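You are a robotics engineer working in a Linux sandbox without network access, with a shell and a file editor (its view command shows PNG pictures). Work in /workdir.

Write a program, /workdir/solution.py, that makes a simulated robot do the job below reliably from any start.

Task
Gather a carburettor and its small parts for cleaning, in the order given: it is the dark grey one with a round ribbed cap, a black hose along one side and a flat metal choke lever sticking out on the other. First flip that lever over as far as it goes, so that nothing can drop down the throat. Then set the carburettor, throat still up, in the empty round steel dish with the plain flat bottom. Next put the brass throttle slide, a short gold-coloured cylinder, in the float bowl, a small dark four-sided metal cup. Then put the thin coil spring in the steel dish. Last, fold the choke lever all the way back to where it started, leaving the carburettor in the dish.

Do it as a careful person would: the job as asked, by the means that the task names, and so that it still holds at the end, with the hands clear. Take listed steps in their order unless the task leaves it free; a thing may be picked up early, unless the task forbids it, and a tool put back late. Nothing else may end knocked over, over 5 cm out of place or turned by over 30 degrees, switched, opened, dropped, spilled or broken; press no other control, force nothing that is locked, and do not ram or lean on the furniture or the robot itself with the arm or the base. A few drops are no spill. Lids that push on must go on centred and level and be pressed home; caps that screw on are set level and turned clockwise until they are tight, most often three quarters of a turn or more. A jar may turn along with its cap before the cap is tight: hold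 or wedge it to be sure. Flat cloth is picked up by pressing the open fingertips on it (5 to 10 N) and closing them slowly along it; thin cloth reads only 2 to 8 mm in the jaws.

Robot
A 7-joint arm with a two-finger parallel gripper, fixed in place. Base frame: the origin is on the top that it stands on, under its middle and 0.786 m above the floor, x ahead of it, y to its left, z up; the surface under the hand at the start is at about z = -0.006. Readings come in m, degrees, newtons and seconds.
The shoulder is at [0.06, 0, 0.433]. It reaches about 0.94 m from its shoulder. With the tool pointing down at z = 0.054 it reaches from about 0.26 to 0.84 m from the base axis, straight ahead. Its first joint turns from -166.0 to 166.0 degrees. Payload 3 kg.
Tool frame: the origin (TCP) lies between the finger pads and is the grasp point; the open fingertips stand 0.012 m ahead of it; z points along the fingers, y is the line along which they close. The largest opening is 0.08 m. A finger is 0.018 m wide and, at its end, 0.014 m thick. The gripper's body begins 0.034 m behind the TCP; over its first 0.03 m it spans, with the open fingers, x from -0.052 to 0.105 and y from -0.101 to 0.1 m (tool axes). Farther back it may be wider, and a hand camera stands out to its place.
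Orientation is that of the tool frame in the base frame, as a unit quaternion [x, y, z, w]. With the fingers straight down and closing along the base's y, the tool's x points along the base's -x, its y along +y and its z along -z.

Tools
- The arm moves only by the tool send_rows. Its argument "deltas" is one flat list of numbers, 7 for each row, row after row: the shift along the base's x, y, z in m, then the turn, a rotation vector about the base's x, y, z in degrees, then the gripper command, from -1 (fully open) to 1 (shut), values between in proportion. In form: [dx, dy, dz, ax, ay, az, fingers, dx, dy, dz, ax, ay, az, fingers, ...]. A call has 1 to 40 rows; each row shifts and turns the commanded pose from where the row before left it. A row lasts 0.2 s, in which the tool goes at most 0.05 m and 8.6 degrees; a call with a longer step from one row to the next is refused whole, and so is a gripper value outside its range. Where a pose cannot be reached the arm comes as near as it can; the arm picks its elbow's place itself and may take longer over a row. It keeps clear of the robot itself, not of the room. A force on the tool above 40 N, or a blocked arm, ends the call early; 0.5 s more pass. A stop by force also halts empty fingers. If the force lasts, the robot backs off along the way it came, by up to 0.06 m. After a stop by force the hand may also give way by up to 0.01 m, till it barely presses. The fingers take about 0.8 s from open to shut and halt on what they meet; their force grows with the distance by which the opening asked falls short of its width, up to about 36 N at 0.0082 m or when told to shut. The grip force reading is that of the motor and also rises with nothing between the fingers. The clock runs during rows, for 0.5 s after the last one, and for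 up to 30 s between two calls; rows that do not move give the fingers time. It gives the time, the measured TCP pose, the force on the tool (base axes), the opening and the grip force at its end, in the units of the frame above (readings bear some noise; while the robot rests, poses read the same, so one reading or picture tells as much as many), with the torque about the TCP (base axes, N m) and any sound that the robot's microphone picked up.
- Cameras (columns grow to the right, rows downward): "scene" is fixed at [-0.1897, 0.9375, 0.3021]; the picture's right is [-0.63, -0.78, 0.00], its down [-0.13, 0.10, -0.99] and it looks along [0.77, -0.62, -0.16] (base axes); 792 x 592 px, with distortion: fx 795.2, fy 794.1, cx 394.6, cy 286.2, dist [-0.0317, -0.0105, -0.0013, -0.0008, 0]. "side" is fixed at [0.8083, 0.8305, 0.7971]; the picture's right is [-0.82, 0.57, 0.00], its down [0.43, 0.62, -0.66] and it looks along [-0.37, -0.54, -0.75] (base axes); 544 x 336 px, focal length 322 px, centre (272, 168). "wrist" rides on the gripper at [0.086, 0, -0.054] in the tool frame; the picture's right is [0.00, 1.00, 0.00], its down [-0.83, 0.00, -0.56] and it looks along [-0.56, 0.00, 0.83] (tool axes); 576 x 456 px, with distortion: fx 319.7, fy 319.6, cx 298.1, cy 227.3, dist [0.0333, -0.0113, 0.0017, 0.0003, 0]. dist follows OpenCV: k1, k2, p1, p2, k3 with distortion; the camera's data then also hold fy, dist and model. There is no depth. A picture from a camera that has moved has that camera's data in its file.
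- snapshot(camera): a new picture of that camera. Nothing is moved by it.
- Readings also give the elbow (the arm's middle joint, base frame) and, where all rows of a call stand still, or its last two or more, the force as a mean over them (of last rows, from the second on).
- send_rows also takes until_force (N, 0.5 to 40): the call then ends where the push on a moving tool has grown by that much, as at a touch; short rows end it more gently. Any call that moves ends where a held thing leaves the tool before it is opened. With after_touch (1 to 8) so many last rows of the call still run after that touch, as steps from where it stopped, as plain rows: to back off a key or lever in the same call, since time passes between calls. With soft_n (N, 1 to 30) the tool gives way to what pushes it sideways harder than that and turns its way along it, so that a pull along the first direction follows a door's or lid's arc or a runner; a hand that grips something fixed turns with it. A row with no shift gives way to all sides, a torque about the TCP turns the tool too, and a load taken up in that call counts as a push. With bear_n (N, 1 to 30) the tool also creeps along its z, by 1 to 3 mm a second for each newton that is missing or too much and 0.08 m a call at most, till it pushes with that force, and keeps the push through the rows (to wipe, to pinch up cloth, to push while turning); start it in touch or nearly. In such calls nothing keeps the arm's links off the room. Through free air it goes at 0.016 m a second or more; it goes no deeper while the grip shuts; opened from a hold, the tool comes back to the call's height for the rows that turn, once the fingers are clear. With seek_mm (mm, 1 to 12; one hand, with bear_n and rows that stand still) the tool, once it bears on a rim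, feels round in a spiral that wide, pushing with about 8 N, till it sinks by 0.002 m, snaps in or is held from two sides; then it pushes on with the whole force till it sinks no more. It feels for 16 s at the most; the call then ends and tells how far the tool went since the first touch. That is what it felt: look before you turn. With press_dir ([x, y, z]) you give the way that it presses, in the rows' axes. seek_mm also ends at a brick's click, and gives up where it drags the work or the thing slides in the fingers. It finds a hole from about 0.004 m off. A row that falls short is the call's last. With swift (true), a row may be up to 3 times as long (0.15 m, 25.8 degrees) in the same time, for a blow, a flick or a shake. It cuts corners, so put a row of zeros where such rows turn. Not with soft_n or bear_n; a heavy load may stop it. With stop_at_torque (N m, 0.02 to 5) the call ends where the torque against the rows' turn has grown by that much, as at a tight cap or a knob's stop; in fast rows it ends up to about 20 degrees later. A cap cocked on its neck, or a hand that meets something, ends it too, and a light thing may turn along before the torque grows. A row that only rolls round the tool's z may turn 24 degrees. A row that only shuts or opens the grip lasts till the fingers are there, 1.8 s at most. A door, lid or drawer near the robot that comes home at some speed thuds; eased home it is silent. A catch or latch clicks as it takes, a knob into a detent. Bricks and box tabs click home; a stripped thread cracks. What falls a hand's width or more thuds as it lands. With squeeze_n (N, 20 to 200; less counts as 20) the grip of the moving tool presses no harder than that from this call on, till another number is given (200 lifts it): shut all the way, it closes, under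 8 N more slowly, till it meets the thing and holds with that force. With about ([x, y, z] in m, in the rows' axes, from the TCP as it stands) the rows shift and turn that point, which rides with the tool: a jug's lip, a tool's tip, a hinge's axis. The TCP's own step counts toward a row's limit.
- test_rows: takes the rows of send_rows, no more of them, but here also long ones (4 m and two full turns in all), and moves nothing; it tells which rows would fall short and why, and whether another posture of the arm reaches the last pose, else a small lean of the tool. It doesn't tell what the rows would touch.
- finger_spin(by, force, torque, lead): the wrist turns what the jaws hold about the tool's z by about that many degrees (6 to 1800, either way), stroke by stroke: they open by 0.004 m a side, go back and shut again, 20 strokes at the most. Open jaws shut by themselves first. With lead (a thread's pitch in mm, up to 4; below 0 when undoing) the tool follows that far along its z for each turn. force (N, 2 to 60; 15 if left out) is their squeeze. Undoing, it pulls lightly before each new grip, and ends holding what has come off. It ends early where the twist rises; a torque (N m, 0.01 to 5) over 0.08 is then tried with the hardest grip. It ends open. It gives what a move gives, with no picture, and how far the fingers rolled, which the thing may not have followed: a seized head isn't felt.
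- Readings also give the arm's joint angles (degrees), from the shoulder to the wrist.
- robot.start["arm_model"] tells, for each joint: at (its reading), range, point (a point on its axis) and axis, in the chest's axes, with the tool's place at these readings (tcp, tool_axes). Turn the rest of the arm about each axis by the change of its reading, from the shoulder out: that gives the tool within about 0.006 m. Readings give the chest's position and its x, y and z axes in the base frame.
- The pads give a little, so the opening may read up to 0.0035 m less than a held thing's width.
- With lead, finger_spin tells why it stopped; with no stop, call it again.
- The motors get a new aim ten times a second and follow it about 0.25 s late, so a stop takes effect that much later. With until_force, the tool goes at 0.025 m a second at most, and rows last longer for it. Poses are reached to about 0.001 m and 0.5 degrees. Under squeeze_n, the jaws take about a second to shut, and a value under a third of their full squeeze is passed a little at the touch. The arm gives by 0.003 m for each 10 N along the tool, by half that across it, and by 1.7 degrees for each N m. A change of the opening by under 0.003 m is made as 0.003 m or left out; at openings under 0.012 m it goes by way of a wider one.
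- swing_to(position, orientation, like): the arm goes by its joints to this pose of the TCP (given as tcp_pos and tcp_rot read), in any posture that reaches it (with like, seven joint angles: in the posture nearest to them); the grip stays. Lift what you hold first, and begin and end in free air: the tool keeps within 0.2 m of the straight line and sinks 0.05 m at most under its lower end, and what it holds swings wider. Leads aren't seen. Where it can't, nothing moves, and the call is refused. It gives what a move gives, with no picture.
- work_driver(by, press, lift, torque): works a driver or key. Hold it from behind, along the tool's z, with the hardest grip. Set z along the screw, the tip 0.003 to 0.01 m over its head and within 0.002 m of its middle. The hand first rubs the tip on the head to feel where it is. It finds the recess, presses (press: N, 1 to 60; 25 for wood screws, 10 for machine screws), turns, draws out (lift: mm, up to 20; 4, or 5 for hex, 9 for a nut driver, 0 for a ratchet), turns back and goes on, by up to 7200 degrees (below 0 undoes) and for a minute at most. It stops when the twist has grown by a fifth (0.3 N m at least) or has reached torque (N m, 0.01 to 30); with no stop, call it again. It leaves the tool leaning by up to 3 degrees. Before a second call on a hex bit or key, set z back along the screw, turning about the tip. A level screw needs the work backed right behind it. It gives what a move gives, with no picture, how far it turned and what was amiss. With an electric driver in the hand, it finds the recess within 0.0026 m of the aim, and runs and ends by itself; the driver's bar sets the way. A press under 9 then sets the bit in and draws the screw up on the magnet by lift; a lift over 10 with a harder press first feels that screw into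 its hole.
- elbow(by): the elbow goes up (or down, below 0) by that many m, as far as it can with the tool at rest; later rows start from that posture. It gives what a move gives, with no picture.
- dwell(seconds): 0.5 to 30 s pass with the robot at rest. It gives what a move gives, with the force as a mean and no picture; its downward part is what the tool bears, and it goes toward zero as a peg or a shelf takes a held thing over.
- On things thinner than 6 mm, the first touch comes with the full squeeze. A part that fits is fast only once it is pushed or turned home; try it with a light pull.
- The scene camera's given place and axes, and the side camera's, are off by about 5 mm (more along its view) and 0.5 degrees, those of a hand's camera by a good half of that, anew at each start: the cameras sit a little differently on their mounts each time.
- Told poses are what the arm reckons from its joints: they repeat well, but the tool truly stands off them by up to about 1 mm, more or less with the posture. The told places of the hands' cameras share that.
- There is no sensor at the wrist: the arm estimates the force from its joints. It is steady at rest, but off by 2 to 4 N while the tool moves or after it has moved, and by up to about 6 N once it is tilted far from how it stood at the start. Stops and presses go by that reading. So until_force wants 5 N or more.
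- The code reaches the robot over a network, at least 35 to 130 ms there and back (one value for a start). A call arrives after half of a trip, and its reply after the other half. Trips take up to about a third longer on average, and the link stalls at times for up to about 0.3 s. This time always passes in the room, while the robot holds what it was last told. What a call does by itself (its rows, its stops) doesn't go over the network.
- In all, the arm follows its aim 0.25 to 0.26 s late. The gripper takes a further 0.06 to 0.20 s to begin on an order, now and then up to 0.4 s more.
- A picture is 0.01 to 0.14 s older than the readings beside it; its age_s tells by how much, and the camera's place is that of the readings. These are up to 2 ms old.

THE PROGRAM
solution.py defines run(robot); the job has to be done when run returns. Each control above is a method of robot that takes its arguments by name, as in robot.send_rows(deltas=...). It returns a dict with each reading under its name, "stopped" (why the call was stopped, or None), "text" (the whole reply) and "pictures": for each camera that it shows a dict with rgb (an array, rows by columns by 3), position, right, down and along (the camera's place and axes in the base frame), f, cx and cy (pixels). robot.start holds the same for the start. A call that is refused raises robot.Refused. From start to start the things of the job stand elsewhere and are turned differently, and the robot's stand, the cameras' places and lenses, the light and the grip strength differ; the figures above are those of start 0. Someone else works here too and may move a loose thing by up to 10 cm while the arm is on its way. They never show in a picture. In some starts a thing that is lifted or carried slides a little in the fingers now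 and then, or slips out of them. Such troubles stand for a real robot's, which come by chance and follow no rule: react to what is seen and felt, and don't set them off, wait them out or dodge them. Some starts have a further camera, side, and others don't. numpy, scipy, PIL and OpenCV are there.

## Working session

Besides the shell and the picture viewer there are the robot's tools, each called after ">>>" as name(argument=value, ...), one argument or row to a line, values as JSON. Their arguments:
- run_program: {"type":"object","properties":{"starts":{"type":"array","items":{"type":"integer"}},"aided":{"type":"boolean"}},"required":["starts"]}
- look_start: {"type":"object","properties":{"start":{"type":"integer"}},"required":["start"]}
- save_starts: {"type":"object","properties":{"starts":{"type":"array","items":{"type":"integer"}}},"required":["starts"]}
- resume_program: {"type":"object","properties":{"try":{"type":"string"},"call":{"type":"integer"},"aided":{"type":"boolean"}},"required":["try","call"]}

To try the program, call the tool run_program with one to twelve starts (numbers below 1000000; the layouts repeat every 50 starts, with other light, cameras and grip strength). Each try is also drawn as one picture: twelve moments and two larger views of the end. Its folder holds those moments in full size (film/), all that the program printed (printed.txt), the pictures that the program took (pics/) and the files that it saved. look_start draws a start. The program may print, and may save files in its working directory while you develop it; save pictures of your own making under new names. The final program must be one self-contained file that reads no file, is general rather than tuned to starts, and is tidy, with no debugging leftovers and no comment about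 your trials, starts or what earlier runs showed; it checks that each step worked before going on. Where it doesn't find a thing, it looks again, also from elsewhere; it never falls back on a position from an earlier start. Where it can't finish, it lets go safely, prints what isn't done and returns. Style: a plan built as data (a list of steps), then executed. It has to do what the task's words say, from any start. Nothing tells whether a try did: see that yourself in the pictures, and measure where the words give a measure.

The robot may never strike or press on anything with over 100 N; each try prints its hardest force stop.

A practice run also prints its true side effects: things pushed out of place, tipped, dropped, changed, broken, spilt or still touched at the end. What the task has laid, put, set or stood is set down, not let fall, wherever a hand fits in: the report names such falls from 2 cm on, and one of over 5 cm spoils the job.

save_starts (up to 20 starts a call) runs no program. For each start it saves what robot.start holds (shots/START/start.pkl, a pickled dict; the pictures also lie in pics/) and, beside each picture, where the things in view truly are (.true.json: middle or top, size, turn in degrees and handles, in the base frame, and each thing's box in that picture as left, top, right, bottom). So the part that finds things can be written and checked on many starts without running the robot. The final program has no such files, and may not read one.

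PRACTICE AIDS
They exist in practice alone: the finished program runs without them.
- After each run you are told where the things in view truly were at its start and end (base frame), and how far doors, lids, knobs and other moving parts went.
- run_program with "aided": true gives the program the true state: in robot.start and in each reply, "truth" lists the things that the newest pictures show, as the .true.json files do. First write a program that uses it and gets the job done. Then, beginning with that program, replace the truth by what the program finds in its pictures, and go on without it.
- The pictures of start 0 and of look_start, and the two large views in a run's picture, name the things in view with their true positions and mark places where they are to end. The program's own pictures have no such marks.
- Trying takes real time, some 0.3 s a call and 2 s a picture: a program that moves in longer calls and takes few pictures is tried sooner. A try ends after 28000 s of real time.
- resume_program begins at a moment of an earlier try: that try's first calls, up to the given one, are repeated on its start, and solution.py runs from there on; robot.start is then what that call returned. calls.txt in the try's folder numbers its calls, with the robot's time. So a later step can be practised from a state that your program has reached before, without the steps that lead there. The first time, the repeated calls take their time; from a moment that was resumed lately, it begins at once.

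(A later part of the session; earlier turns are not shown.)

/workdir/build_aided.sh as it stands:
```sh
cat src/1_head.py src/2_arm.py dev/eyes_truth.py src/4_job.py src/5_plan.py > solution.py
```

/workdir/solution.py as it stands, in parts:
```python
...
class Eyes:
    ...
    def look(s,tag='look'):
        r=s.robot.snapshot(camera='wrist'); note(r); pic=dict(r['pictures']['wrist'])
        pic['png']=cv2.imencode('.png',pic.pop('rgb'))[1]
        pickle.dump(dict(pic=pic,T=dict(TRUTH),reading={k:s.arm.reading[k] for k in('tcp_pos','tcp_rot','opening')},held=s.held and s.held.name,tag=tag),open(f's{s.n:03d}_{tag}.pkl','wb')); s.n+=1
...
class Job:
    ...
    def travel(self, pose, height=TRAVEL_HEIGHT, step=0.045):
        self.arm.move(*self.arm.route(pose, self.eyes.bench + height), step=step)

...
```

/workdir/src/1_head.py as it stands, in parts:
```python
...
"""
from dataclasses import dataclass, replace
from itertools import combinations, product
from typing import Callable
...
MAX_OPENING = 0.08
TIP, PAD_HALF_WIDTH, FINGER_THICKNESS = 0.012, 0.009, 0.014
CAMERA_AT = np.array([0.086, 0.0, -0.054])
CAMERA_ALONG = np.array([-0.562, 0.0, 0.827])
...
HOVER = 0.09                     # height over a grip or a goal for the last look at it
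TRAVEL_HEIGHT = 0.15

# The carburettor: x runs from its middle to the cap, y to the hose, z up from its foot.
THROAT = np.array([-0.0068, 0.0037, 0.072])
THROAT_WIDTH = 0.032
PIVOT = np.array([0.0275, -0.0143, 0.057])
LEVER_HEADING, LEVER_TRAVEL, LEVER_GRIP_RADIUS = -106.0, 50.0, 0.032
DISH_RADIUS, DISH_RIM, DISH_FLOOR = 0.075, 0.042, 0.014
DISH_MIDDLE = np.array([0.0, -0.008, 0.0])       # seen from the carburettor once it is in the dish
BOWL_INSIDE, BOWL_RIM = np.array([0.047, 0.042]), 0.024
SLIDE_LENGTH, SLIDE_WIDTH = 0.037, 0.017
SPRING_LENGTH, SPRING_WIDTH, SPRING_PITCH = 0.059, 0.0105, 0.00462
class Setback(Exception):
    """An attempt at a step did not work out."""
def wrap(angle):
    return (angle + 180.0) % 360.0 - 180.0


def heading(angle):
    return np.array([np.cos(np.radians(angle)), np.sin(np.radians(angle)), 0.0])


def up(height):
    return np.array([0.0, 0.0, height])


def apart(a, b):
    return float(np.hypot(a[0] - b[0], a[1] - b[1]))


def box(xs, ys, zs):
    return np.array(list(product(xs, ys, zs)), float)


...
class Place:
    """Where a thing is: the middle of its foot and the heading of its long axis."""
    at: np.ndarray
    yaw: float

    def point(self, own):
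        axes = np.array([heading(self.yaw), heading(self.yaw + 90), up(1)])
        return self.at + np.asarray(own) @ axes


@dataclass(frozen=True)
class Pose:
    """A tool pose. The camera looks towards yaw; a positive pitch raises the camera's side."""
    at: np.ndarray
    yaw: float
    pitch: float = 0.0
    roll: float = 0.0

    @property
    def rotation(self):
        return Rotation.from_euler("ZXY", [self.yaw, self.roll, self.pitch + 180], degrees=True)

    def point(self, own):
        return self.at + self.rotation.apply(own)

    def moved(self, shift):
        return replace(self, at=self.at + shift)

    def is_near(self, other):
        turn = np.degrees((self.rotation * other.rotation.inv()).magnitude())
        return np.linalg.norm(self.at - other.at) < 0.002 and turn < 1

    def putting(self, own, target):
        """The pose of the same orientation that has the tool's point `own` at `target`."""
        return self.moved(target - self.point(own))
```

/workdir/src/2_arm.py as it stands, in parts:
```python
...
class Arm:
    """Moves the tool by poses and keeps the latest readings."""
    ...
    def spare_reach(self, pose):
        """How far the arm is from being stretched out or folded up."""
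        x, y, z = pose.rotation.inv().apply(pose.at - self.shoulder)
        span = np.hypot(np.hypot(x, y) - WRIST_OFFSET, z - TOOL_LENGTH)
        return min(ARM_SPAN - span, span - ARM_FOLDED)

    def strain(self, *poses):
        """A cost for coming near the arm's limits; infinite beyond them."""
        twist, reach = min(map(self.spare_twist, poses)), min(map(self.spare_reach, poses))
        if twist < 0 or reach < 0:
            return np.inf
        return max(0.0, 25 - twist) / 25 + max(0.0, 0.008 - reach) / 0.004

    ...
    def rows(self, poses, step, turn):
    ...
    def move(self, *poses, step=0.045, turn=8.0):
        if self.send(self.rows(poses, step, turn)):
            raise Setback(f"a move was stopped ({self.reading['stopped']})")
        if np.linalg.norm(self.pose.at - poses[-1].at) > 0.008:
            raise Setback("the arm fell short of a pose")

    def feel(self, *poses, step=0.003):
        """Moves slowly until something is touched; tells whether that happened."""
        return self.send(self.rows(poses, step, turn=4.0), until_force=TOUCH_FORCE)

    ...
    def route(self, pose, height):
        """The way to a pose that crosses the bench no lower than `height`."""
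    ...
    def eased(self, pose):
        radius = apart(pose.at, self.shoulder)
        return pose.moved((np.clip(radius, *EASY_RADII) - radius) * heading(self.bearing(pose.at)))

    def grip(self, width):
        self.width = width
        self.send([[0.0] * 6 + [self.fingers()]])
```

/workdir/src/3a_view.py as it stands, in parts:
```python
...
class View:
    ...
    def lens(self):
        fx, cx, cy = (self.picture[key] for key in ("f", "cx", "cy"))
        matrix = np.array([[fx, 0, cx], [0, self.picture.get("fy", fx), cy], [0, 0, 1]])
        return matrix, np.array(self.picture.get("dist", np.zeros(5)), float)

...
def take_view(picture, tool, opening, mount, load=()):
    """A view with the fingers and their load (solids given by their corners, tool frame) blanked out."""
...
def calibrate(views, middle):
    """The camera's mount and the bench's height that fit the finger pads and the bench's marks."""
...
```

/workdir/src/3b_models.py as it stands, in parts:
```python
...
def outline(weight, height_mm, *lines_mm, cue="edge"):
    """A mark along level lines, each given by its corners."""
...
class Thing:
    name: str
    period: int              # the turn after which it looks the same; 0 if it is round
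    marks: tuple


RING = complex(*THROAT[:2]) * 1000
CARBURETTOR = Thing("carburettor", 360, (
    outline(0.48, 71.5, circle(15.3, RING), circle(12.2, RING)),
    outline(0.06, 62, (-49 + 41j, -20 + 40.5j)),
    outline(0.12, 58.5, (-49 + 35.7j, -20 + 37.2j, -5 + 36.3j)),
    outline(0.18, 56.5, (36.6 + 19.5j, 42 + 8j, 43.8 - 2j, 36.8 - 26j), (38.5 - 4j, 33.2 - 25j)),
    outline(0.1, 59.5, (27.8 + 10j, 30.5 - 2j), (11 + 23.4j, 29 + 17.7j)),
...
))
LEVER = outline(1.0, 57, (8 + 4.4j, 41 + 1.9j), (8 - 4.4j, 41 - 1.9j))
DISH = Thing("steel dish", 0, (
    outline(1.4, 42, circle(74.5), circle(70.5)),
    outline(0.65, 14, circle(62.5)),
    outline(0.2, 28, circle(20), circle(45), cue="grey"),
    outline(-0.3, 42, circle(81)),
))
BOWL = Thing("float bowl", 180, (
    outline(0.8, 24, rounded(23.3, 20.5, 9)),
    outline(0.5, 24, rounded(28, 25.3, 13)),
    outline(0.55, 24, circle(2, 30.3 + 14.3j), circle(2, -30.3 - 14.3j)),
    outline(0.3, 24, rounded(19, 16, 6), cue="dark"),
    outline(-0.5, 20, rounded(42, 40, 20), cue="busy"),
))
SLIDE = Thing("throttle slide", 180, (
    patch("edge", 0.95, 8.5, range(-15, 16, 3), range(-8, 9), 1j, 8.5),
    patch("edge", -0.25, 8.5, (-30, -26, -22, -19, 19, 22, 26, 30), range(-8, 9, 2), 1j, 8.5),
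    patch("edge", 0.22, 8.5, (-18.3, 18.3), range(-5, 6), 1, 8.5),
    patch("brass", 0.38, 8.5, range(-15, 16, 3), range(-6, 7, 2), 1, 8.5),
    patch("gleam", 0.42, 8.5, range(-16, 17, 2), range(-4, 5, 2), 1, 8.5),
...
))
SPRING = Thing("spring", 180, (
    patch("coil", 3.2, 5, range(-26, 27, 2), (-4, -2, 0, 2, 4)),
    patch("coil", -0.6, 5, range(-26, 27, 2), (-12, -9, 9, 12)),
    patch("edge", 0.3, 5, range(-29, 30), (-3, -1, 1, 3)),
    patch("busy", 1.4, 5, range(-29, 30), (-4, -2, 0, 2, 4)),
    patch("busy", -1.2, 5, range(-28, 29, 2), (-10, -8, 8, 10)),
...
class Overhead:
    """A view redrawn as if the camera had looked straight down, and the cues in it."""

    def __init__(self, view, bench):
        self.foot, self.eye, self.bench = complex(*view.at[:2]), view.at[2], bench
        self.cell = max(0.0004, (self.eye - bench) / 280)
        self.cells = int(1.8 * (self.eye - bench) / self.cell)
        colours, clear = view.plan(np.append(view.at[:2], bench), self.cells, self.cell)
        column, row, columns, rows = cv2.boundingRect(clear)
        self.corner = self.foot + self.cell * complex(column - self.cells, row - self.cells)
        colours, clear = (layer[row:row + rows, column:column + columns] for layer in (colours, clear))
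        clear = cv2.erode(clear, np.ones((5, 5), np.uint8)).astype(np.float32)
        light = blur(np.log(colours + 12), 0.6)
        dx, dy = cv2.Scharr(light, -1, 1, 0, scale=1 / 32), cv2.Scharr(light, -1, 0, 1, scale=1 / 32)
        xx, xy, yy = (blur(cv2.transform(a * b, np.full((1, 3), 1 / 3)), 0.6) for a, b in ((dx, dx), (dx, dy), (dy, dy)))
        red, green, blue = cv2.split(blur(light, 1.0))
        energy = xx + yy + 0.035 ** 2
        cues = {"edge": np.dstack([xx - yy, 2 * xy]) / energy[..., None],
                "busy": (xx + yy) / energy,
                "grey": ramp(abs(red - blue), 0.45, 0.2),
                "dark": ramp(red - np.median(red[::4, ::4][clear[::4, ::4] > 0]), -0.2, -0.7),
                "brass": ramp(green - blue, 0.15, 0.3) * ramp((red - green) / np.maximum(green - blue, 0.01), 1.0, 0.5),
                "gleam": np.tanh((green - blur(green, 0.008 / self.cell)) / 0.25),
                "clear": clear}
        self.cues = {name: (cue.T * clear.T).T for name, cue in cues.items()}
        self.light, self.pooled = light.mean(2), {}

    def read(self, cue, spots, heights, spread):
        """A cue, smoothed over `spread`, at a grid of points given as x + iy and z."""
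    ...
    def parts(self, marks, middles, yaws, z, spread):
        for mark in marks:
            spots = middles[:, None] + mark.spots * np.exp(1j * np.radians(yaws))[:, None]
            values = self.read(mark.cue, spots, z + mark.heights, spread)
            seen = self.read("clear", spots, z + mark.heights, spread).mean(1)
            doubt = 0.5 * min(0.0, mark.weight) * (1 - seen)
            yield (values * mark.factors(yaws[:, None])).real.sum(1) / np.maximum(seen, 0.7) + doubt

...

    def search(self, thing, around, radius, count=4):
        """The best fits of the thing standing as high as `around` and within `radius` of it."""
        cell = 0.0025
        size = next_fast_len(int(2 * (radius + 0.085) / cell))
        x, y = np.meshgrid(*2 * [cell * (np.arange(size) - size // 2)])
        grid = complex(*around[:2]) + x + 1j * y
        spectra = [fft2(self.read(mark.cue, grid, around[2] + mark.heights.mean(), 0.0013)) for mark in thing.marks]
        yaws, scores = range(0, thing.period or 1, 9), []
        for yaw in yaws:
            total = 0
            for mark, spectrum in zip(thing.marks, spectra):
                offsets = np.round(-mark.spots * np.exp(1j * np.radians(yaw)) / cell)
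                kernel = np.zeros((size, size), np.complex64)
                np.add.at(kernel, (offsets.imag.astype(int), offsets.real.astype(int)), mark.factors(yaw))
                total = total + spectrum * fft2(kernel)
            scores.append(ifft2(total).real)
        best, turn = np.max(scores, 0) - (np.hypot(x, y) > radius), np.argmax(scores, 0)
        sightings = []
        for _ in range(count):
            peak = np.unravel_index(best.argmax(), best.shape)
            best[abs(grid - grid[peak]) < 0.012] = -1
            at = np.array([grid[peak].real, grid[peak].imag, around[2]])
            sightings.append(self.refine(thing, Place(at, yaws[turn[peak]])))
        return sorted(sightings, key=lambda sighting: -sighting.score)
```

```bash
cd /workdir && mkdir -p old && cp src/4_job.py src/5_plan.py src/2_arm.py old/ && python3 - <<'E'
def sub(f,a,b):
    s=open(f).read(); assert a in s,(f,a); open(f,'w').write(s.replace(a,b))
f='src/1_head.py'
sub(f,'TRAVEL_HEIGHT = 0.15\n','TRAVEL_HEIGHT = 0.14\nBENCH_GUESS = -0.005             # the bench lies just under the robot\'s foot\n')
sub(f,'BOWL_INSIDE, BOWL_RIM = np.array([0.047, 0.042]), 0.024','BOWL_INSIDE, BOWL_RIM, BOWL_FLOOR = np.array([0.047, 0.042]), 0.024, 0.0035')
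sub(f,'''        axes = np.array([heading(self.yaw), heading(self.yaw + 90), up(1)])
        return self.at + np.asarray(own) @ axes
''','''        return self.at + np.asarray(own) @ self.axes

    def own(self, point):
        return (point - self.at) @ self.axes.T
''')
sub(f,'''    yaw: float

    def point''','''    yaw: float

    @property
    def axes(self):
        return np.array([heading(self.yaw), heading(self.yaw + 90), up(1)])

    def point''')
sub(f,'''    @property
    def rotation''','''    @cached_property
    def rotation''')
sub(f,'from itertools','from functools import cached_property\nfrom itertools')
sub(f,'''    def moved(self, shift):''','''    def own(self, point):
        return self.rotation.apply(point - self.at, inverse=True)

    def moved(self, shift):''')
sub(f,'''        return self.moved(target - self.point(own))
''','''        return self.moved(target - self.point(own))


@dataclass(frozen=True)
class Option:
    """One of several ways to do something: the tool's poses, and how wide the jaws open for it."""
    cost: float
    way: list
    opening: float = 0.0
''')
f='src/2_arm.py'
sub(f,'pose.rotation.inv().apply(pose.at - self.shoulder)','-pose.own(self.shoulder)')
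sub(f,'''    def grip(self, width):''','''    def travel(self, pose, height=TRAVEL_HEIGHT):
        pace = 0.7 if self.width == 0 else 1.0
        self.move(*self.route(pose, height), step=0.045 * pace, turn=8.0 * pace)

    def choose(self, options, height=TRAVEL_HEIGHT):
        """The cheapest option whose way the arm can go, if there is one."""
        def cost(option):
            turn = abs(self.twist(option.way[0]) - self.twist(self.pose))
            return option.cost + self.strain(*option.way) + turn / 500

        ranked = sorted(((cost(option), option) for option in options), key=lambda pair: pair[0])
        for total, option in ranked[:40]:
            if np.isfinite(total) and self.reaches(*self.route(option.way[0], height), *option.way[1:]):
                return option
        return None

    def grip(self, width):''')
f='src/3b_models.py'
sub(f,'''    marks: tuple

''','''    width: float             # between the jaws
    bulk: tuple              # blocks in mm: middle x and y, half sizes, corner radius, bottom and top
    marks: tuple             # weighted so that a score of 1 or more means the thing is there

    def solids(self, place):
        return [place.point(box((x - dx, x + dx), (y - dy, y + dy), (bottom, top)) / 1000)
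                for x, y, dx, dy, _, bottom, top in self.bulk]

    def clearance(self, place, points):
        """The least distance from the thing of points that come down from above."""
        own, least = place.own(points) * 1000, np.inf
        for x, y, dx, dy, radius, _, top in self.bulk:
            beyond = abs(own[:, :2] - [x, y]) - [dx - radius, dy - radius]
            aside = np.linalg.norm(np.maximum(beyond, 0), axis=1) + np.minimum(beyond.max(1), 0) - radius
            least = min(least, np.maximum(aside, own[:, 2] - top).min())
        return least / 1000

''')
sub(f,'Thing("carburettor", 360, (','''Thing("carburettor", 360, THROAT_WIDTH, (
    (-37, 0, 18, 35, 5, 0, 56), (10, -2, 35, 32, 10, 10, 60), (53, 3.5, 13, 19, 5, 12, 52),
    (-18, 37, 37, 6, 5, 52, 66), (-7, 3.5, 17, 17, 17, 0, 72), (34, -38, 22, 19, 10, 54, 60),
), (''')
sub(f,'Thing("steel dish", 0, (','Thing("steel dish", 0, 0.0, ((0, 0, 76, 76, 76, 0, 42),), (')
sub(f,'Thing("float bowl", 180, (','Thing("float bowl", 180, 0.0, ((0, 0, 34, 32, 14, 0, 24),), (')
sub(f,'Thing("throttle slide", 180, (','Thing("throttle slide", 180, SLIDE_WIDTH, ((0, 0, 20, 10, 2, -1, 18),), (')
sub(f,'Thing("spring", 180, (','Thing("spring", 180, SPRING_WIDTH, ((0, 0, 31, 6, 2, 0, 11),), (')
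sub(f,'outline(1.0, 57, (8 + 4.4j, 41 + 1.9j), (8 - 4.4j, 41 - 1.9j))','outline(1.0, 58.7, (10 + 4.2j, 40 + 2j), (10 - 4.3j, 40 - 2j))')
sub(f,'def __init__(self, view, bench):\n','def __init__(self, view, bench, least_seen=0.7):\n        self.least_seen = least_seen\n')
sub(f,'np.maximum(seen, 0.7)','np.maximum(seen, self.least_seen)')
sub(f,'''    def search(self''','''    def lever_angle(self, carburettor):
        angles = np.arange(-8, LEVER_TRAVEL + 8, 0.5)
        pivots = np.full(len(angles), complex(*carburettor.point(PIVOT)[:2]))
        scores = sum(self.parts([LEVER], pivots, carburettor.yaw + LEVER_HEADING + angles, carburettor.at[2], 0.0006))
        return angles[scores.argmax()]

    def search(self''')
E
cat > src/3c_eyes.py <<'E'

# ---------------------------------------------------------------- finding the things

class Eyes:
    """Finds the things with the hand camera and remembers where they were last seen."""

    def __init__(self, robot, arm):
        self.robot, self.arm = robot, arm
        self.mount, self.bench = np.zeros(6), BENCH_GUESS
        self.places = {}
        self.load = []               # the solids of what the jaws hold, in the tool frame
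        self.overhead = None         # of the latest view
        self.wide_views = []
        self.viewpoints = iter(())   # what is left of the current round over the bench

    def look(self):
        picture = self.robot.snapshot(camera="wrist")["pictures"]["wrist"]
        view = take_view(picture, self.arm.pose, self.arm.opening, self.mount, self.load)
        self.overhead = Overhead(view, self.bench, least_seen=0.35 if self.load else 0.7)
        return view

    def get_bearings(self):
        """Finds the carburettor, and from views round it the camera's mount and the bench's height."""
        self.arm.grip(MAX_OPENING)
        self.mount, _ = calibrate([self.look()], up(self.bench))
        middle = np.append(self.find(CARBURETTOR).at[:2], self.bench)
        bearing = self.arm.bearing(middle)
        views = [self.look() for twist, pitch, distance in ((0, 0, 0.26), (90, 25, 0.3), (175, 0, 0.28))
                 if self.face(middle, distance, bearing + twist, pitch)]
        self.mount, self.bench = calibrate(views or [self.look()], middle)
        self.wide_views = [replace(view, mount=self.mount) for view in self.wide_views + views]

    def face(self, target, distance, yaw, pitch=22):
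        """Aims the camera at a point, from as near to the given view as the arm can."""
        def option(turn, tilt, farther):
            pose = Pose(np.zeros(3), yaw + turn, pitch + tilt)
            pose = pose.putting(CAMERA_AT + (distance + farther) * CAMERA_ALONG, target)
            pose = pose.moved(up(max(0.0, TRAVEL_HEIGHT - 0.02 - pose.at[2])))
            return Option(abs(turn) / 120 + abs(tilt) / 15 + farther / 0.05, [pose])

        views = product(range(-160, 181, 20), (0, -11, 11, -22, 22), (0, 0.04, 0.08, 0.15))
        best = self.arm.choose(option(*view) for view in views)
        if best:
            self.arm.width = MAX_OPENING
            self.arm.travel(best.way[0])
        return best is not None

    def spot(self, thing, around, radius, levels=None, enough=1.0):
        """Whether the latest view shows the thing near a point; if so, its place is noted."""
        levels = levels or ((0.0, DISH_FLOOR) if thing is CARBURETTOR else (0.0,))
        best = max((self.overhead.search(thing, np.append(around[:2], self.bench + level), radius)[0]
                    for level in levels), key=lambda sighting: sighting.score)
        if best.score >= enough:
            self.places[thing] = best.place
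        return best.score >= enough

    def confirm(self, thing):
        """Where the thing is now, by a look from where the hand stands."""
        self.look()
        if not self.spot(thing, self.places[thing].at, 0.13):
            raise Setback(f"the {thing.name} is no longer seen where it was")
        return self.places[thing]

    def inspect(self, thing, lead, sides=1):
        """Whether a close look, from one of so many sides, shows the thing near a point."""
        distance = 0.27 if thing in (CARBURETTOR, DISH) else 0.21
        for side in range(sides):
            target, yaw = np.append(lead[:2], self.bench), self.arm.pose.yaw + 100 * (side > 0)
            for _ in range(3):
                if not self.face(target, distance, yaw):
                    return False
                self.look()
                if not self.spot(thing, target, 0.13):
                    break
                if apart(self.places[thing].at, target) < 0.04:
                    return True
                target = np.append(self.places[thing].at[:2], self.bench)
        return False

    def round_of_views(self, stagger):
        """Poses that look round from where the hand is, or down on the bench about the carburettor."""
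        arm = self.arm
        middle, extent = (self.places[CARBURETTOR].at, 0.46) if CARBURETTOR in self.places else (arm.pose.at, 0.27)
        if CARBURETTOR not in self.places:
            for twist in (0, -90, 90, 180):
                yield arm.eased(Pose(np.append(middle[:2], 0.33), arm.bearing(middle) + twist))
        poses = []
        for (radius, pitch), step in product(((0.34, 25), (0.52, 20), (0.68, 5)), range(-2, 3)):
            bearing = arm.bearing(middle) + np.degrees((step + stagger) * 0.33 / radius)
            poses.append(Pose(arm.shoulder * [1, 1, 0] + radius * heading(bearing) + up(0.2), bearing, pitch))
        poses = [pose for pose in poses if apart(pose.at, middle) < extent]
        while poses:
            poses.sort(key=lambda pose: apart(pose.at, middle) + 2 * apart(pose.at, arm.pose.at))
            yield poses.pop(0)

    def leads(self, thing):
        """Points where the thing may be: by earlier views, then by new ones, at last the faint hints."""
        hints = []

        def strong_hints(views):
            for view in views:
                middle = view.points(view.lens[0][:2, 2], self.bench)[0]
                hints.extend(Overhead(view, self.bench).search(thing, middle, 1.2 * (view.at[2] - self.bench)))
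            hints.sort(key=lambda hint: -hint.score)
            return [hint.place.at for hint in hints if hint.score > 0.95]

        yield from strong_hints(self.wide_views)
        for stagger in (0.0, 0.5, None):
            for pose in self.viewpoints:
                if self.arm.choose([Option(0, [pose])]):
                    self.arm.width = MAX_OPENING
                    self.arm.travel(pose)
                    self.wide_views = self.wide_views[-24:] + [self.look()]
                    yield from strong_hints(self.wide_views[-1:])
            if stagger is not None:
                self.viewpoints = self.round_of_views(stagger)
        yield from (hint.place.at for hint in hints[:25] if hint.score > 0.6)

    def find(self, thing):
        """Where the thing is now, by a close look; the hand goes looking for it if need be."""
        if thing in self.places and self.inspect(thing, self.places[thing].at, sides=2):
            return self.places[thing]
        tried = []
        for lead in self.leads(thing):
            if all(apart(lead, other) > 0.04 for other in tried):
                tried.append(lead)
                if self.inspect(thing, lead, sides=2):
                    return self.places[thing]
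        raise Setback(f"the {thing.name} is nowhere to be seen")
E
python3 - <<'E'
def sub(f,a,b):
    s=open(f).read(); assert a in s,(f,a); open(f,'w').write(s.replace(a,b))
sub('/workdir/src/3c_eyes.py','''for view in self.wide_views + views]
''','''for view in self.wide_views + views]
        self.viewpoints = iter(())
''')
E
cat > src/4_job.py <<'E'

# ---------------------------------------------------------------- grips

HAND_UNDERSIDE = np.vstack([box((-0.022, 0.022), np.linspace(-0.101, 0.101, 11), (-0.034,)),
                            box((-0.052, 0.045, 0.075, 0.105), (-0.016, 0.016), (-0.04,))])


def finger_tips(opening):
    outside = opening / 2 + FINGER_THICKNESS
    return box((-PAD_HALF_WIDTH, PAD_HALF_WIDTH), (-outside, outside), (TIP,))


def lowest(pose, points):
    return pose.point(points)[:, 2].min()


def lever_grip(carburettor, angle, side):
    direction = carburettor.yaw + LEVER_HEADING + angle
    return Pose(carburettor.point(PIVOT) + LEVER_GRIP_RADIUS * heading(direction) + up(0.006), direction + side)


def lever_swing(carburettor, angle, goal, side):
    """Poses that swing the pinched lever past its goal, so that it surely meets its stop."""
    beyond = goal + (18 if goal else -14)
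    return [lever_grip(carburettor, on_the_way, side) for on_the_way in np.linspace(angle, beyond, 17)]


def throat_grip(carburettor, side, pitch):
    pose = Pose(np.zeros(3), carburettor.yaw + side, pitch).putting(up(0.005), carburettor.point(THROAT))
    return pose.moved(up(carburettor.point(THROAT)[2] - TIP - lowest(pose, finger_tips(0))))


def rod_grip(place, width, offset, bite, turn, pitch, roll):
    """A grip on a lying cylinder, `offset` from its middle, the pads reaching `bite` below its axis.

    `turn` is the tool's yaw against the cylinder's; the jaws straighten what is askew.
    """
    skew = np.radians(abs(wrap(2 * turn)) / 2)
    opening = width / np.cos(skew) + 2 * PAD_HALF_WIDTH * np.tan(skew) + 0.013
    pose = Pose(np.zeros(3), place.yaw + turn, pitch, roll)
    tip_low = lowest(pose, finger_tips(opening))
    room = width / 2 + tip_low - lowest(pose, box((-PAD_HALF_WIDTH, PAD_HALF_WIDTH), (0,), (TIP,)))
    gap = max(0.0005, room - bite)
    pad = np.array([-0.008 * np.sin(np.radians(pitch)), 0.0, 0.0])
    pad[2] = (tip_low - gap + width / 2 - pose.point(pad)[2]) / pose.point(up(1))[2]
    pose = pose.putting(pad, place.point([np.sign(np.cos(np.radians(turn))) * offset, 0, width / 2]))
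    cost = np.degrees(skew) / 15 + pitch / 30 + abs(roll) / 5 if room >= 0.003 else np.inf
    return Option(cost, [pose.moved(up(HOVER)), pose], opening)


def slide_offset(pitch):
    """A pitched hand takes the slide off its middle, so that the slide can dip into the bowl."""
    return 0.009 if pitch >= 20 else 0.0


def rod_in_jaws(pose, place, width):
    """Where a lying cylinder comes to be once the jaws have shut on it at this pose."""
    along = Place(pose.at, pose.yaw).own(place.at)[0]
    aside = (pose.at[2] - place.at[2] - width / 2) * np.tan(np.radians(pose.roll))
    return Place(np.append(Place(pose.at, pose.yaw).point([along, aside, 0])[:2], place.at[2]), pose.yaw)


def play_in_bowl(turn):
    """How far the slide, lying at this angle in the bowl, can be off the middle along and across it."""
    along, across, _ = np.abs(heading(turn))
    return (BOWL_INSIDE - SLIDE_LENGTH * np.array([along, across]) - SLIDE_WIDTH * np.array([across, along])) / 2


def slide_releases(bowl, middle, pitch):
    """Ways to hold the slide (its middle in the tool frame) in the bowl, the fingertips just over the rim."""
    for turn, tilt in product(range(0, 360, 10), (0, -10, 10, -20, 20)):
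        if pitch + tilt >= 0:
            pose = Pose(np.zeros(3), bowl.yaw + turn, pitch + tilt).putting(middle, bowl.at)
            pose = pose.moved(up(bowl.at[2] + BOWL_RIM + 0.001 - lowest(pose, finger_tips(SLIDE_WIDTH))))
            cost = abs(tilt) / 20 + max(0.0, 0.005 - play_in_bowl(turn).min()) / 0.002
            yield Option(cost, [pose.putting(up(0.065), pose.at), pose], SLIDE_WIDTH + 0.006)


def spring_release(dish, carburettor_yaw, middle, pitch):
    """The pose that stands the spring's free end on the dish's floor, on the lever's side."""
    tilt = 34.0
    pose = Pose(np.zeros(3), carburettor_yaw - 3, pitch - tilt, 5.0)
    rise = SPRING_LENGTH / 2 * np.sin(np.radians(tilt)) + SPRING_WIDTH / 2 * np.cos(np.radians(tilt))
    return pose.putting(middle, Place(dish.at, carburettor_yaw).point([-0.004, -0.05, DISH_FLOOR + rise]))


# ---------------------------------------------------------------- the steps

@dataclass(frozen=True)
class Hold:
    thing: Thing
    taken_at: Pose
    taken_from: Place

    @property
    def middle(self):
        """Of a held cylinder, in the tool frame."""
        return self.taken_at.own(self.taken_from.at + up(self.thing.width / 2))


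class Job:
    def __init__(self, robot):
        self.arm = Arm(robot)
        self.eyes = Eyes(robot, self.arm)
        self.hold = None

    def uncrowded(self, option, spared):
        """The option with a cost for bringing the hand near the bench or near other things."""
        pose = option.way[-1]
        points = pose.point(np.vstack([HAND_UNDERSIDE, finger_tips(option.opening)]))
        others = [thing.clearance(place, points) for thing, place in self.eyes.places.items() if thing not in spared]
        clearance = min([lowest(pose, HAND_UNDERSIDE) - self.eyes.bench - 0.008, *others])
        return replace(option, cost=option.cost + max(0.0, 0.005 - clearance) / 0.002 if clearance > -0.008 else np.inf)

    def approach(self, thing, options, height=TRAVEL_HEIGHT):
        """Goes to the first pose of the best of options(place), and looks if the thing is still there.

        Gives that option with its way set right by what was seen.
        """
        for _ in range(3):
            expected = self.eyes.places[thing]
            option = self.arm.choose(options(expected), height)
            if not option:
                raise Setback(f"the arm can't get at the {thing.name}")
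            if not self.hold:
                self.arm.width = option.opening
            self.arm.travel(option.way[0], height)
            self.check_hold()
            seen = self.eyes.confirm(thing)
            turn = wrap((seen.yaw - expected.yaw) * 360 / thing.period) * thing.period / 360 if thing.period else 0.0
            if apart(seen.at, expected.at) < 0.01 and abs(turn) < 8:
                now = Place(seen.at, expected.yaw + turn)
                way = [replace(pose, at=now.point(expected.own(pose.at)), yaw=pose.yaw + turn) for pose in option.way]
                return replace(option, way=way)
        raise Setback(f"the {thing.name} keeps moving")

    def lower(self, pose, early=0.002, late=0.0, step=0.004):
        """Feels the way down to a pose, or `late` below it; tells whether it came within `early` of it."""
        for _ in range(2):
            self.arm.feel(pose.moved(up(-late)), step=step)
            self.check_hold()
            if self.arm.pose.at[2] < pose.at[2] + early:
                return True
        return False

    def check_hold(self):
        if self.hold and abs(self.arm.opening - self.hold.thing.width) > 0.0045:
            raise Setback(f"the {self.hold.thing.name} is not rightly in the jaws")

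    def take(self, thing, place):
        self.arm.grip(0)
        self.hold = Hold(thing, self.arm.pose, place)
        self.eyes.load = [self.arm.pose.own(solid) for solid in thing.solids(place)]
        self.check_hold()

    def release(self, gap):
        """Opens the jaws by so much, and notes where what they held is to be looked for."""
        self.arm.grip(min(MAX_OPENING, self.arm.opening + gap))
        if self.hold:
            self.eyes.places[self.hold.thing] = Place(np.append(self.arm.pose.at[:2], self.eyes.bench), 0.0)
        self.hold, self.eyes.load = None, []

    def withdraw(self):
        """Sets down what is still held, if possible where it came from, and lifts the hand clear."""
        arm = self.arm
        if self.hold and arm.opening > 0.003:
            back = self.hold.taken_at
            try:
                if apart(arm.pose.at, back.at) > 0.005:
                    arm.travel(back.moved(up(0.03)))
                arm.feel(back)
            except (Setback, arm.robot.Refused):
                arm.feel(arm.pose.moved(up(back.at[2] - arm.pose.at[2])))
        if arm.width == 0:
            self.release(0.012)
        arm.rise(max(0.01, TRAVEL_HEIGHT - arm.pose.at[2]), step=0.02)

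    def get_bearings(self):
        self.eyes.get_bearings()

    def sees_carburettor(self):
        return self.eyes.find(CARBURETTOR) is not None

    def turn_lever(self, goal):
        """Pinches the lever and swings it about its pivot: a push would turn the whole carburettor."""
        arm, eyes = self.arm, self.eyes
        angle = np.clip(self.lever_angle(), 0, LEVER_TRAVEL)

        def options(carburettor):
            for side in (0, 180):
                swing = lever_swing(carburettor, angle, goal, side)
                yield Option(0, [swing[0].moved(up(HOVER + 0.02)), *swing], 0.024)

        _, grip, *swing = self.approach(CARBURETTOR, options).way
        arm.move(grip.moved(up(0.028)))
        if not self.lower(grip, early=0.003):
            raise Setback("something is in the way at the choke lever")
        arm.grip(0)
        if abs(arm.opening - 0.0065) > 0.004:
            raise Setback("the choke lever is not in the jaws")
        arm.move(*swing)
        self.release(0.016)
        arm.rise(HOVER)

    def lever_angle(self):
        carburettor = self.eyes.find(CARBURETTOR)
        return self.eyes.overhead.lever_angle(carburettor)

    def flip_lever(self):
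        self.turn_lever(LEVER_TRAVEL)

    def lever_is_flipped(self):
        return self.lever_angle() > LEVER_TRAVEL - 3

    def fold_lever(self):
        self.turn_lever(0.0)

    def lever_is_folded(self):
        return self.lever_angle() < 3

    def dish_settings(self, dish, grip, carburettor):
        """Ways to set the gripped carburettor in the dish, turned so that the later steps are in reach."""
        arm = self.arm
        for turn in range(-180, 180, 15):
            yaw = carburettor.yaw + turn
            centred = Place(dish.at + up(DISH_FLOOR), yaw)
            seated = Place(centred.point(-DISH_MIDDLE), yaw)
            over, down = (replace(grip, at=place.point(carburettor.own(grip.at)), yaw=grip.yaw + turn)
                          for place in (centred, seated))
            later = min(arm.strain(*lever_swing(seated, LEVER_TRAVEL, 0.0, side)[::8]) for side in (0, 180))
            later += arm.strain(spring_release(dish, yaw, np.array([0.015, 0.0, 0.021]), 32))
            yield Option(abs(turn) / 180 + min(later, 10), [over.moved(up(DISH_RIM)), over.moved(up(0.008)), down])

    def set_carburettor_in_dish(self):
        arm, eyes = self.arm, self.eyes
        dish = eyes.find(DISH)
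        eyes.find(CARBURETTOR)

        def options(carburettor):
            for side, pitch in product((90, -90), (0, 12, 24)):
                pose = throat_grip(carburettor, side, pitch)
                onward = min(way.cost + arm.strain(*way.way) for way in self.dish_settings(dish, pose, carburettor))
                yield Option(pitch / 8 + onward, [pose.moved(up(HOVER)), pose], THROAT_WIDTH + 0.014)

        _, grip = self.approach(CARBURETTOR, options).way
        arm.move(grip.moved(up(0.018)))
        if not self.lower(grip, early=0.005, late=0.004, step=0.002):
            raise Setback("something is in the way at the carburettor's throat")
        self.take(CARBURETTOR, eyes.places[CARBURETTOR])
        height = arm.pose.at[2] + eyes.bench - self.hold.taken_from.at[2] + DISH_FLOOR + DISH_RIM
        arm.rise(height - arm.pose.at[2], step=0.015)
        _, over, down = self.approach(
            DISH, lambda place: self.dish_settings(place, self.hold.taken_at, self.hold.taken_from), height).way
        if not self.lower(over, early=0.005):
            raise Setback("something is in the way at the dish")
        arm.feel(replace(down, at=np.append(down.at[:2], arm.pose.at[2])))
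        self.lower(down, late=0.005, step=0.002)
        self.release(0.014)
        arm.rise(HOVER)

    def carburettor_is_in_dish(self):
        eyes = self.eyes
        carburettor = eyes.find(CARBURETTOR)
        return carburettor.at[2] > eyes.bench + DISH_FLOOR / 2 and eyes.spot(DISH, carburettor.at, 0.02)

    def pick_rod(self, thing, options):
        """Takes a lying cylinder, having felt for the bench beside it, and lifts it."""
        arm, eyes = self.arm, self.eyes
        option = self.approach(thing, options)
        grip, tips = option.way[-1], finger_tips(option.opening)
        gap = lowest(grip, tips) - eyes.bench
        arm.move(grip.moved(up(thing.width + 0.006 - gap)), step=0.025)
        if not self.lower(grip.moved(up(-gap)), early=0.005, late=0.006, step=0.002):
            raise Setback(f"something is in the way at the {thing.name}")
        felt = up(lowest(arm.pose, tips) - eyes.bench)
        arm.move(grip.moved(felt))
        place = eyes.places[thing]
        self.take(thing, rod_in_jaws(arm.pose, replace(place, at=place.at + felt), thing.width))
        arm.rise(0.03, step=0.015)
        self.check_hold()

    def put_slide_in_bowl(self):
        arm, eyes = self.arm, self.eyes
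        eyes.find(BOWL)
        eyes.find(SLIDE)

        def releases(bowl, hold):
            ways = slide_releases(bowl, hold.middle, round(hold.taken_at.pitch, -1))
            return [self.uncrowded(way, spared=(SLIDE, BOWL)) for way in ways]

        def grips(slide):
            for pitch in (0, 10, 20, 30):
                ways = [rod_grip(slide, SLIDE_WIDTH, slide_offset(pitch), 0.0055 if pitch else 0.004, end + skew, pitch, roll)
                        for end, skew, roll in product((0, 180), (0, -15, 15, -30, 30), (0, -5, 5, -10, 10))]
                onward = min(way.cost + arm.strain(*way.way)
                             for way in releases(eyes.places[BOWL], Hold(SLIDE, ways[0].way[-1], slide)))
                yield from (self.uncrowded(replace(way, cost=way.cost + onward), spared=(SLIDE,)) for way in ways)

        self.pick_rod(SLIDE, grips)
        _, release = self.approach(BOWL, lambda bowl: releases(bowl, self.hold), height=0.11).way
        arm.move(release.moved(up(0.014)), step=0.02)
        if not self.lower(release, early=0.005):
            raise Setback("something is in the way at the float bowl")
        self.release(0.007)
        arm.rise(HOVER)

    def slide_is_in_bowl(self):
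        eyes = self.eyes
        bowl = eyes.find(BOWL)
        if not eyes.spot(SLIDE, bowl.at, 0.02, levels=(BOWL_FLOOR,), enough=0.85):
            return False
        slide = eyes.places[SLIDE]
        return bool(np.all(abs(bowl.own(slide.at)[:2]) < play_in_bowl(slide.yaw - bowl.yaw) + 0.005))

    def put_spring_in_dish(self):
        arm, eyes = self.arm, self.eyes
        eyes.find(SPRING)

        def grips(spring):
            for end, skew, pitch, roll in product((0, 180), range(-40, 41, 10), (32, 40), (0, -4, 4)):
                way = rod_grip(spring, SPRING_WIDTH, SPRING_LENGTH / 2 - 0.007, 0.005, end + skew, pitch, roll)
                yield self.uncrowded(way, spared=(SPRING,))

        def releases(dish):
            for turn in (0, -8, 8):
                pose = spring_release(dish, eyes.places[CARBURETTOR].yaw + turn, self.hold.middle, self.hold.taken_at.pitch)
                yield Option(abs(turn), [pose.moved(up(HOVER)), pose])

        self.pick_rod(SPRING, grips)
        _, release = self.approach(DISH, releases).way
        arm.move(release.moved(up(0.06)))
        if not self.lower(release, early=0.012):
            raise Setback("something is in the way in the dish")
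        self.release(0.006)
        arm.rise(HOVER, step=0.02)

    def spring_is_in_dish(self):
        eyes = self.eyes
        for turn in (90, 20, 160):
            dish, yaw = eyes.places[DISH], eyes.places[CARBURETTOR].yaw
            if eyes.face(Place(dish.at, yaw).point([0, -0.045, 0]), 0.23, yaw + turn):
                eyes.confirm(DISH)
                if eyes.spot(SPRING, eyes.places[DISH].at, 0.06, levels=(DISH_FLOOR,), enough=0.65):
                    return True
        return False
E
cat > src/5_plan.py <<'E'

# ---------------------------------------------------------------- the plan

@dataclass(frozen=True)
class Step:
    wording: str
    act: Callable
    is_done: Callable


PLAN = [
    Step("find the carburettor", Job.get_bearings, Job.sees_carburettor),
    Step("flip the choke lever over", Job.flip_lever, Job.lever_is_flipped),
    Step("set the carburettor in the steel dish", Job.set_carburettor_in_dish, Job.carburettor_is_in_dish),
    Step("put the throttle slide in the float bowl", Job.put_slide_in_bowl, Job.slide_is_in_bowl),
    Step("put the spring in the steel dish", Job.put_spring_in_dish, Job.spring_is_in_dish),
    Step("fold the choke lever back", Job.fold_lever, Job.lever_is_folded),
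]
ATTEMPTS = 5


def carry_out(job, step):
    """Tries a step until it is seen to be done; tells whether it came to that."""
    def attempt(action):
        try:
            return action(job)
        except (Setback, job.arm.robot.Refused) as trouble:
            print(f"{step.wording}: {trouble}")
            with suppress(Setback, job.arm.robot.Refused):
                job.withdraw()
            return False

    for _ in range(ATTEMPTS):
        attempt(step.act)
        if attempt(step.is_done):
            return True
    return False


def run(robot):
    job = Job(robot)
    for number, step in enumerate(PLAN):
        if not carry_out(job, step):
            print("Not done:", "; ".join(left.wording for left in PLAN[number:]))
            return
    print("All steps are done.")
E
sed -i 's/^from dataclasses/from contextlib import suppress\nfrom dataclasses/' src/1_head.py
cat > dev/spy.py <<'E'
import pickle, sys, time
LOG=open('log.txt','w')
def log(*a): print(*a,file=LOG,flush=True)
TRUTH={}
NAME={CARBURETTOR:'lever-choke carburettor',DISH:'steel parts dish',SLIDE:'brass throttle slide',BOWL:'large float bowl',SPRING:'throttle spring'}
JOB=[]; LAST={}
def note(r):
    for t in r.get('truth') or []:
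        TRUTH[t['name']]=t; o=LAST.setdefault(t['name'],t); h=JOB and JOB[0].hold
        if h and NAME[h.thing]==t['name'] and 'tcp_pos' in r:
            m=JOB[0].arm.pose.own(np.array(t['centre']))-h.taken_at.own(h.taken_from.at+up(0.036 if h.thing is CARBURETTOR else h.thing.width/2))
            log('        in hand',np.round(m*1e3,1),t.get('tilt'),'SLID' if np.abs(m).max()>0.004 else ''); LAST[t['name']]=t
        elif t['name'] in NAME.values() and (np.abs(np.subtract(o['centre'],t['centre'])).max()>0.0025 or abs(o['yaw']-t['yaw'])>2):
            log('        ~',t['name'],t['centre'],t.get('yaw'),t.get('tilt'),'by',np.round(1e3*np.subtract(t['centre'],o['centre'])),t['yaw']-o['yaw'],'MOVED' if apart(t['centre'],o['centre'])>0.025 else ''); LAST[t['name']]=t
_init=Job.__init__
def init(s,robot): _init(s,robot); JOB.append(s); note(robot.start)
Job.__init__=init
_send=Arm.send
def send(self,rows,**o):
    s=_send(self,rows,**o); r=self.reading; p=self.pose
    log(f"t{r['t']} n{len(rows)} {'feel' if o else ''} {r['tcp_pos']} ypr {p.yaw:.0f} {p.pitch:.0f} {p.roll:.0f} F{r['force']} o{r['opening']} {(r['stopped'] or '')[:90]}", [l[:150] for l in r['text'].split('\n') if 'reach' in l or 'sound' in l or 'heard' in l] or '')
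    note(r); return s
Arm.send=send
_reaches=Arm.reaches
def reaches(self,*p):
    ok=_reaches(self,*p)
    if not ok: log('   unreachable',np.round(p[-1].at,3),round(self.twist(p[-1])),p[-1].pitch,round(self.spare_reach(p[-1]),4),self.robot.test_rows(deltas=np.ravel(self.rows(p,0.15,45)).tolist())['text'][:130])
    return ok
Arm.reaches=reaches
class Tap:
    n=0
    def __init__(s,robot): s.robot=robot
    def snapshot(s,camera):
        r=s.robot.snapshot(camera=camera); note(r); pic=dict(r['pictures']['wrist']); j=JOB[0]
        f=sys._getframe(2); tag=f.f_code.co_name
        if tag=='<listcomp>': tag='calib'
        if tag=='get_bearings' and 'middle' in f.f_locals: tag='calib'
        if tag=='leads': tag='survey'
        elif 'thing' in f.f_locals: tag+='_'+f.f_locals['thing'].name.split()[-1]
        pic['png']=cv2.imencode('.png',pic.pop('rgb'))[1]
        pickle.dump(dict(pic=pic,T=dict(TRUTH),reading={k:j.arm.reading[k] for k in('tcp_pos','tcp_rot','opening')},held=j.hold and NAME[j.hold.thing],load=j.eyes.load,tag=tag,mount=j.eyes.mount,bench=j.eyes.bench,hold=j.hold and (j.hold.taken_at.at,j.hold.taken_at.yaw,j.hold.taken_at.pitch,j.hold.taken_at.roll,j.hold.taken_from.at,j.hold.taken_from.yaw)),open(f's{s.n:03d}_{tag}.pkl','wb')); log('  pic',s.n,tag); s.n+=1
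        return r
_einit=Eyes.__init__
def einit(s,robot,arm): _einit(s,Tap(robot),arm)
Eyes.__init__=einit
_search=Overhead.search
def search(s,thing,around,radius,count=4):
    r=_search(s,thing,around,radius,count); t=TRUTH.get(NAME[thing]); b=r[0]
    if radius<0.2 or b.score>0.9: log(f"    see {thing.name} z{1e3*(around[2]-s.bench):.0f} {b.score:.2f} {np.round(b.place.at[:2],4)} {b.place.yaw:.1f}",f"err {1e3*apart(b.place.at,t['centre']):.1f}" if t else '')
    return r
Overhead.search=search
_la=Overhead.lever_angle
def la(s,c): a=_la(s,c); log('    lever',a,TRUTH.get('choke lever',{}).get('now')); return a
Overhead.lever_angle=la
_co=carry_out
def carry_out(job,step):
    log('STEP',step.wording,'bench',round(job.eyes.bench,4),np.round(job.eyes.mount*1e3,1)); return _co(job,step)
_print=print
def print(*a,**k):
    _print(*a,**k)
    if not k: _print('PRINT',*a,file=LOG,flush=True)
E
cat > build.sh <<'E'
python3 - "$@" <<'P'
import sys
parts=[open(f'src/{f}.py').read().strip('\n') for f in '1_head 2_arm 3a_view 3b_models 3c_eyes 4_job 5_plan'.split()]
if 'spy' in sys.argv: parts.append(open('dev/spy.py').read())
open('solution.py','w').write('\n\n\n'.join(parts)+'\n')
P
python3 -c "import solution" && wc -l solution.py
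E
sh build.sh spy; python3 --version; python3 -m pyflakes solution.py 2>&1 | head
```

```text
1200 solution.py
Python 3.13.15
python3.13: No module named pyflakes
```

>>> run_program(
  starts=[0,1],
  aided=true,
)

```text
start 0: the program ran to its end; ended at 175 s after 132 calls; force stops 1, the hardest at 40 N; side effects: none; picture: runs/011_start0/film.png
truly, at the start (base frame, m): choke lever middle [0.492, 0.343, 0.051], turned to 0.0 degrees (shut 0.0, open 50.0); lever-choke carburettor middle [0.48, 0.304, 0.03], turned -139.0 degrees; steel parts dish middle [0.533, 0.599, 0.015], turned 42.0 degrees; brass throttle slide middle [0.374, 0.003, 0.002], turned 132.0 degrees; large float bowl middle [0.335, 0.126, 0.006], turned -69.0 degrees; throttle spring middle [0.488, 0.184, -0.001], turned 120.0 degrees; cover screw middle [0.382, -0.33, 0.041], turned -128.0 degrees; crumpled tissue middle [0.313, -0.222, 0.003]; paper offcut middle [0.608, 0.089, 0.018], its own corners [[0.619, 0.148, 0.01], [0.568, 0.062, -0.006], [0.592, 0.052, 0.014], [0.655, 0.095, 0.051]], 100% lying open; black valve cover middle [0.368, -0.336, 0.044], turned -128.0 degrees; valve diaphragm middle [0.368, -0.337, 0.038]; flat paper towel middle [0.291, -0.194, -0.006], its own corners [[0.314, -0.073, -0.006], [0.156, -0.172, -0.006], [0.278, -0.297, 0.003], [0.417, -0.228, -0.006]], 100% lying open; small carburettor middle [0.403, -0.343, 0.017], turned -128.0 degrees; clutch pulley middle [0.67, 0.075, 0.015], turned -139.0 degrees; long paper towel middle [0.221, -0.191, -0.005], its own corners [[0.216, -0.071, -0.006], [0.133, -0.126, -0.006], [0.257, -0.284, -0.004], [0.284, -0.168, -0.004]], 100% lying open; throttle drum middle [0.568, -0.395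, 0.032], turned to -0.0 degrees (shut 0.0, open 75.0)
truly, at the end (base frame, m): choke lever middle [0.503, 0.612, 0.065], turned to 0.0 degrees (shut 0.0, open 50.0); lever-choke carburettor middle [0.537, 0.59, 0.044], turned -64.0 degrees; steel parts dish middle [0.532, 0.602, 0.015], turned 38.0 degrees; brass throttle slide middle [0.336, 0.126, 0.005], turned 111.0 degrees; large float bowl middle [0.335, 0.126, 0.006], turned -69.0 degrees; throttle spring middle [0.503, 0.641, 0.013], turned -144.0 degrees; choke plate middle [0.545, 0.59, 0.065], turned to 0.0 degrees (shut 0.0, open 85.0); slide in the throat middle [0.536, 0.586, 0.04], slid to 0.0 (shut 0.0, open 0.001); idle screw middle [0.522, 0.55, 0.048], turned to 0.0 degrees (shut 0.0, open 720.0); ribbed carburettor cap middle [0.488, 0.564, 0.04], turned -64.0 degrees; wire brush middle [0.837, 0.503, 0.014], turned -136.0 degrees; small cleaning brush middle [0.91, 0.48, 0.002], turned -131.0 degrees
truly, parts that move: choke lever turns from 0 (shut) to 50 (open) degrees: 0 at the start, 0 to 50 on the way, 0 at the end; throttle drum turns from 0 (shut) to 75 (open) degrees: -0 at the start, -0 to -0 on the way, -0 at the end; choke plate turns from 0 (shut) to 85 (open) degrees: 0 at the start, 0 to 85 on the way, 0 at the end; idle screw turns from 0 (shut) to 720 (open) degrees: 0 at the start, 0 to 0 on the way, 0 at the end; slide in the throat slides from 0 (shut) to 1 (open) mm: 0 at the start, 0 to 0 on the way, 0 at the end
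All steps are done.

start 1: the program ran to its end; ended at 209 s after 177 calls; force stops 0; side effects: none; picture: runs/011_start1/film.png
truly, at the start (base frame, m): choke lever middle [0.331, 0.35, 0.05], turned to 0.0 degrees (shut 0.0, open 50.0); lever-choke carburettor middle [0.31, 0.385, 0.028], turned 89.0 degrees; steel parts dish middle [0.397, 0.159, 0.013], turned 175.0 degrees; brass throttle slide middle [0.22, 0.63, 0.001], turned 99.0 degrees; large float bowl middle [0.37, 0.566, 0.004], turned -78.0 degrees; throttle spring middle [0.235, 0.748, -0.002], turned 78.0 degrees; ribbed carburettor cap middle [0.366, 0.386, 0.024], turned 89.0 degrees; idle screw middle [0.342, 0.414, 0.032], turned to 0.0 degrees (shut 0.0, open 720.0); wire brush middle [0.22, -0.014, 0.012], turned 92.0 degrees
truly, at the end (base frame, m): choke lever middle [0.419, 0.137, 0.064], turned to 0.0 degrees (shut 0.0, open 50.0); lever-choke carburettor middle [0.396, 0.171, 0.042], turned 93.0 degrees; steel parts dish middle [0.397, 0.159, 0.013], turned 175.0 degrees; brass throttle slide middle [0.369, 0.566, 0.004], turned 102.0 degrees; large float bowl middle [0.37, 0.566, 0.004], turned -78.0 degrees; throttle spring middle [0.406, 0.11, 0.011], turned -168.0 degrees; choke plate middle [0.389, 0.174, 0.063], turned to 0.0 degrees (shut 0.0, open 85.0); idle screw middle [0.426, 0.202, 0.046], turned to 0.0 degrees (shut 0.0, open 720.0); slide in the throat middle [0.399, 0.174, 0.038], slid to 0.0 (shut 0.0, open 0.001); ribbed carburettor cap middle [0.452, 0.175, 0.038], turned 93.0 degrees; wire brush middle [0.22, -0.014, 0.012], turned 92.0 degrees; small cleaning brush middle [0.154, -0.053, 0.001], turned 97.0 degrees; white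 wrapping paper middle [0.011, 0.311, 0.012], its own corners [[0.078, 0.242, -0.008], [0.101, 0.369, -0.001], [-0.035, 0.393, 0.034], [-0.066, 0.236, -0.001]], 100% lying open; paper offcut middle [0.064, 0.433, 0.016], its own corners [[0.101, 0.384, 0.009], [0.071, 0.48, -0.008], [0.047, 0.469, 0.012], [0.038, 0.393, 0.05]], 100% lying open
truly, parts that move: choke lever turns from 0 (shut) to 50 (open) degrees: 0 at the start, 0 to 50 on the way, 0 at the end; idle screw turns from 0 (shut) to 720 (open) degrees: 0 at the start, 0 to 0 on the way, 0 at the end; choke plate turns from 0 (shut) to 85 (open) degrees: 0 at the start, 0 to 85 on the way, 0 at the end; slide in the throat slides from 0 (shut) to 1 (open) mm: 0 at the start, 0 to 0 on the way, 0 at the end
All steps are done.
```

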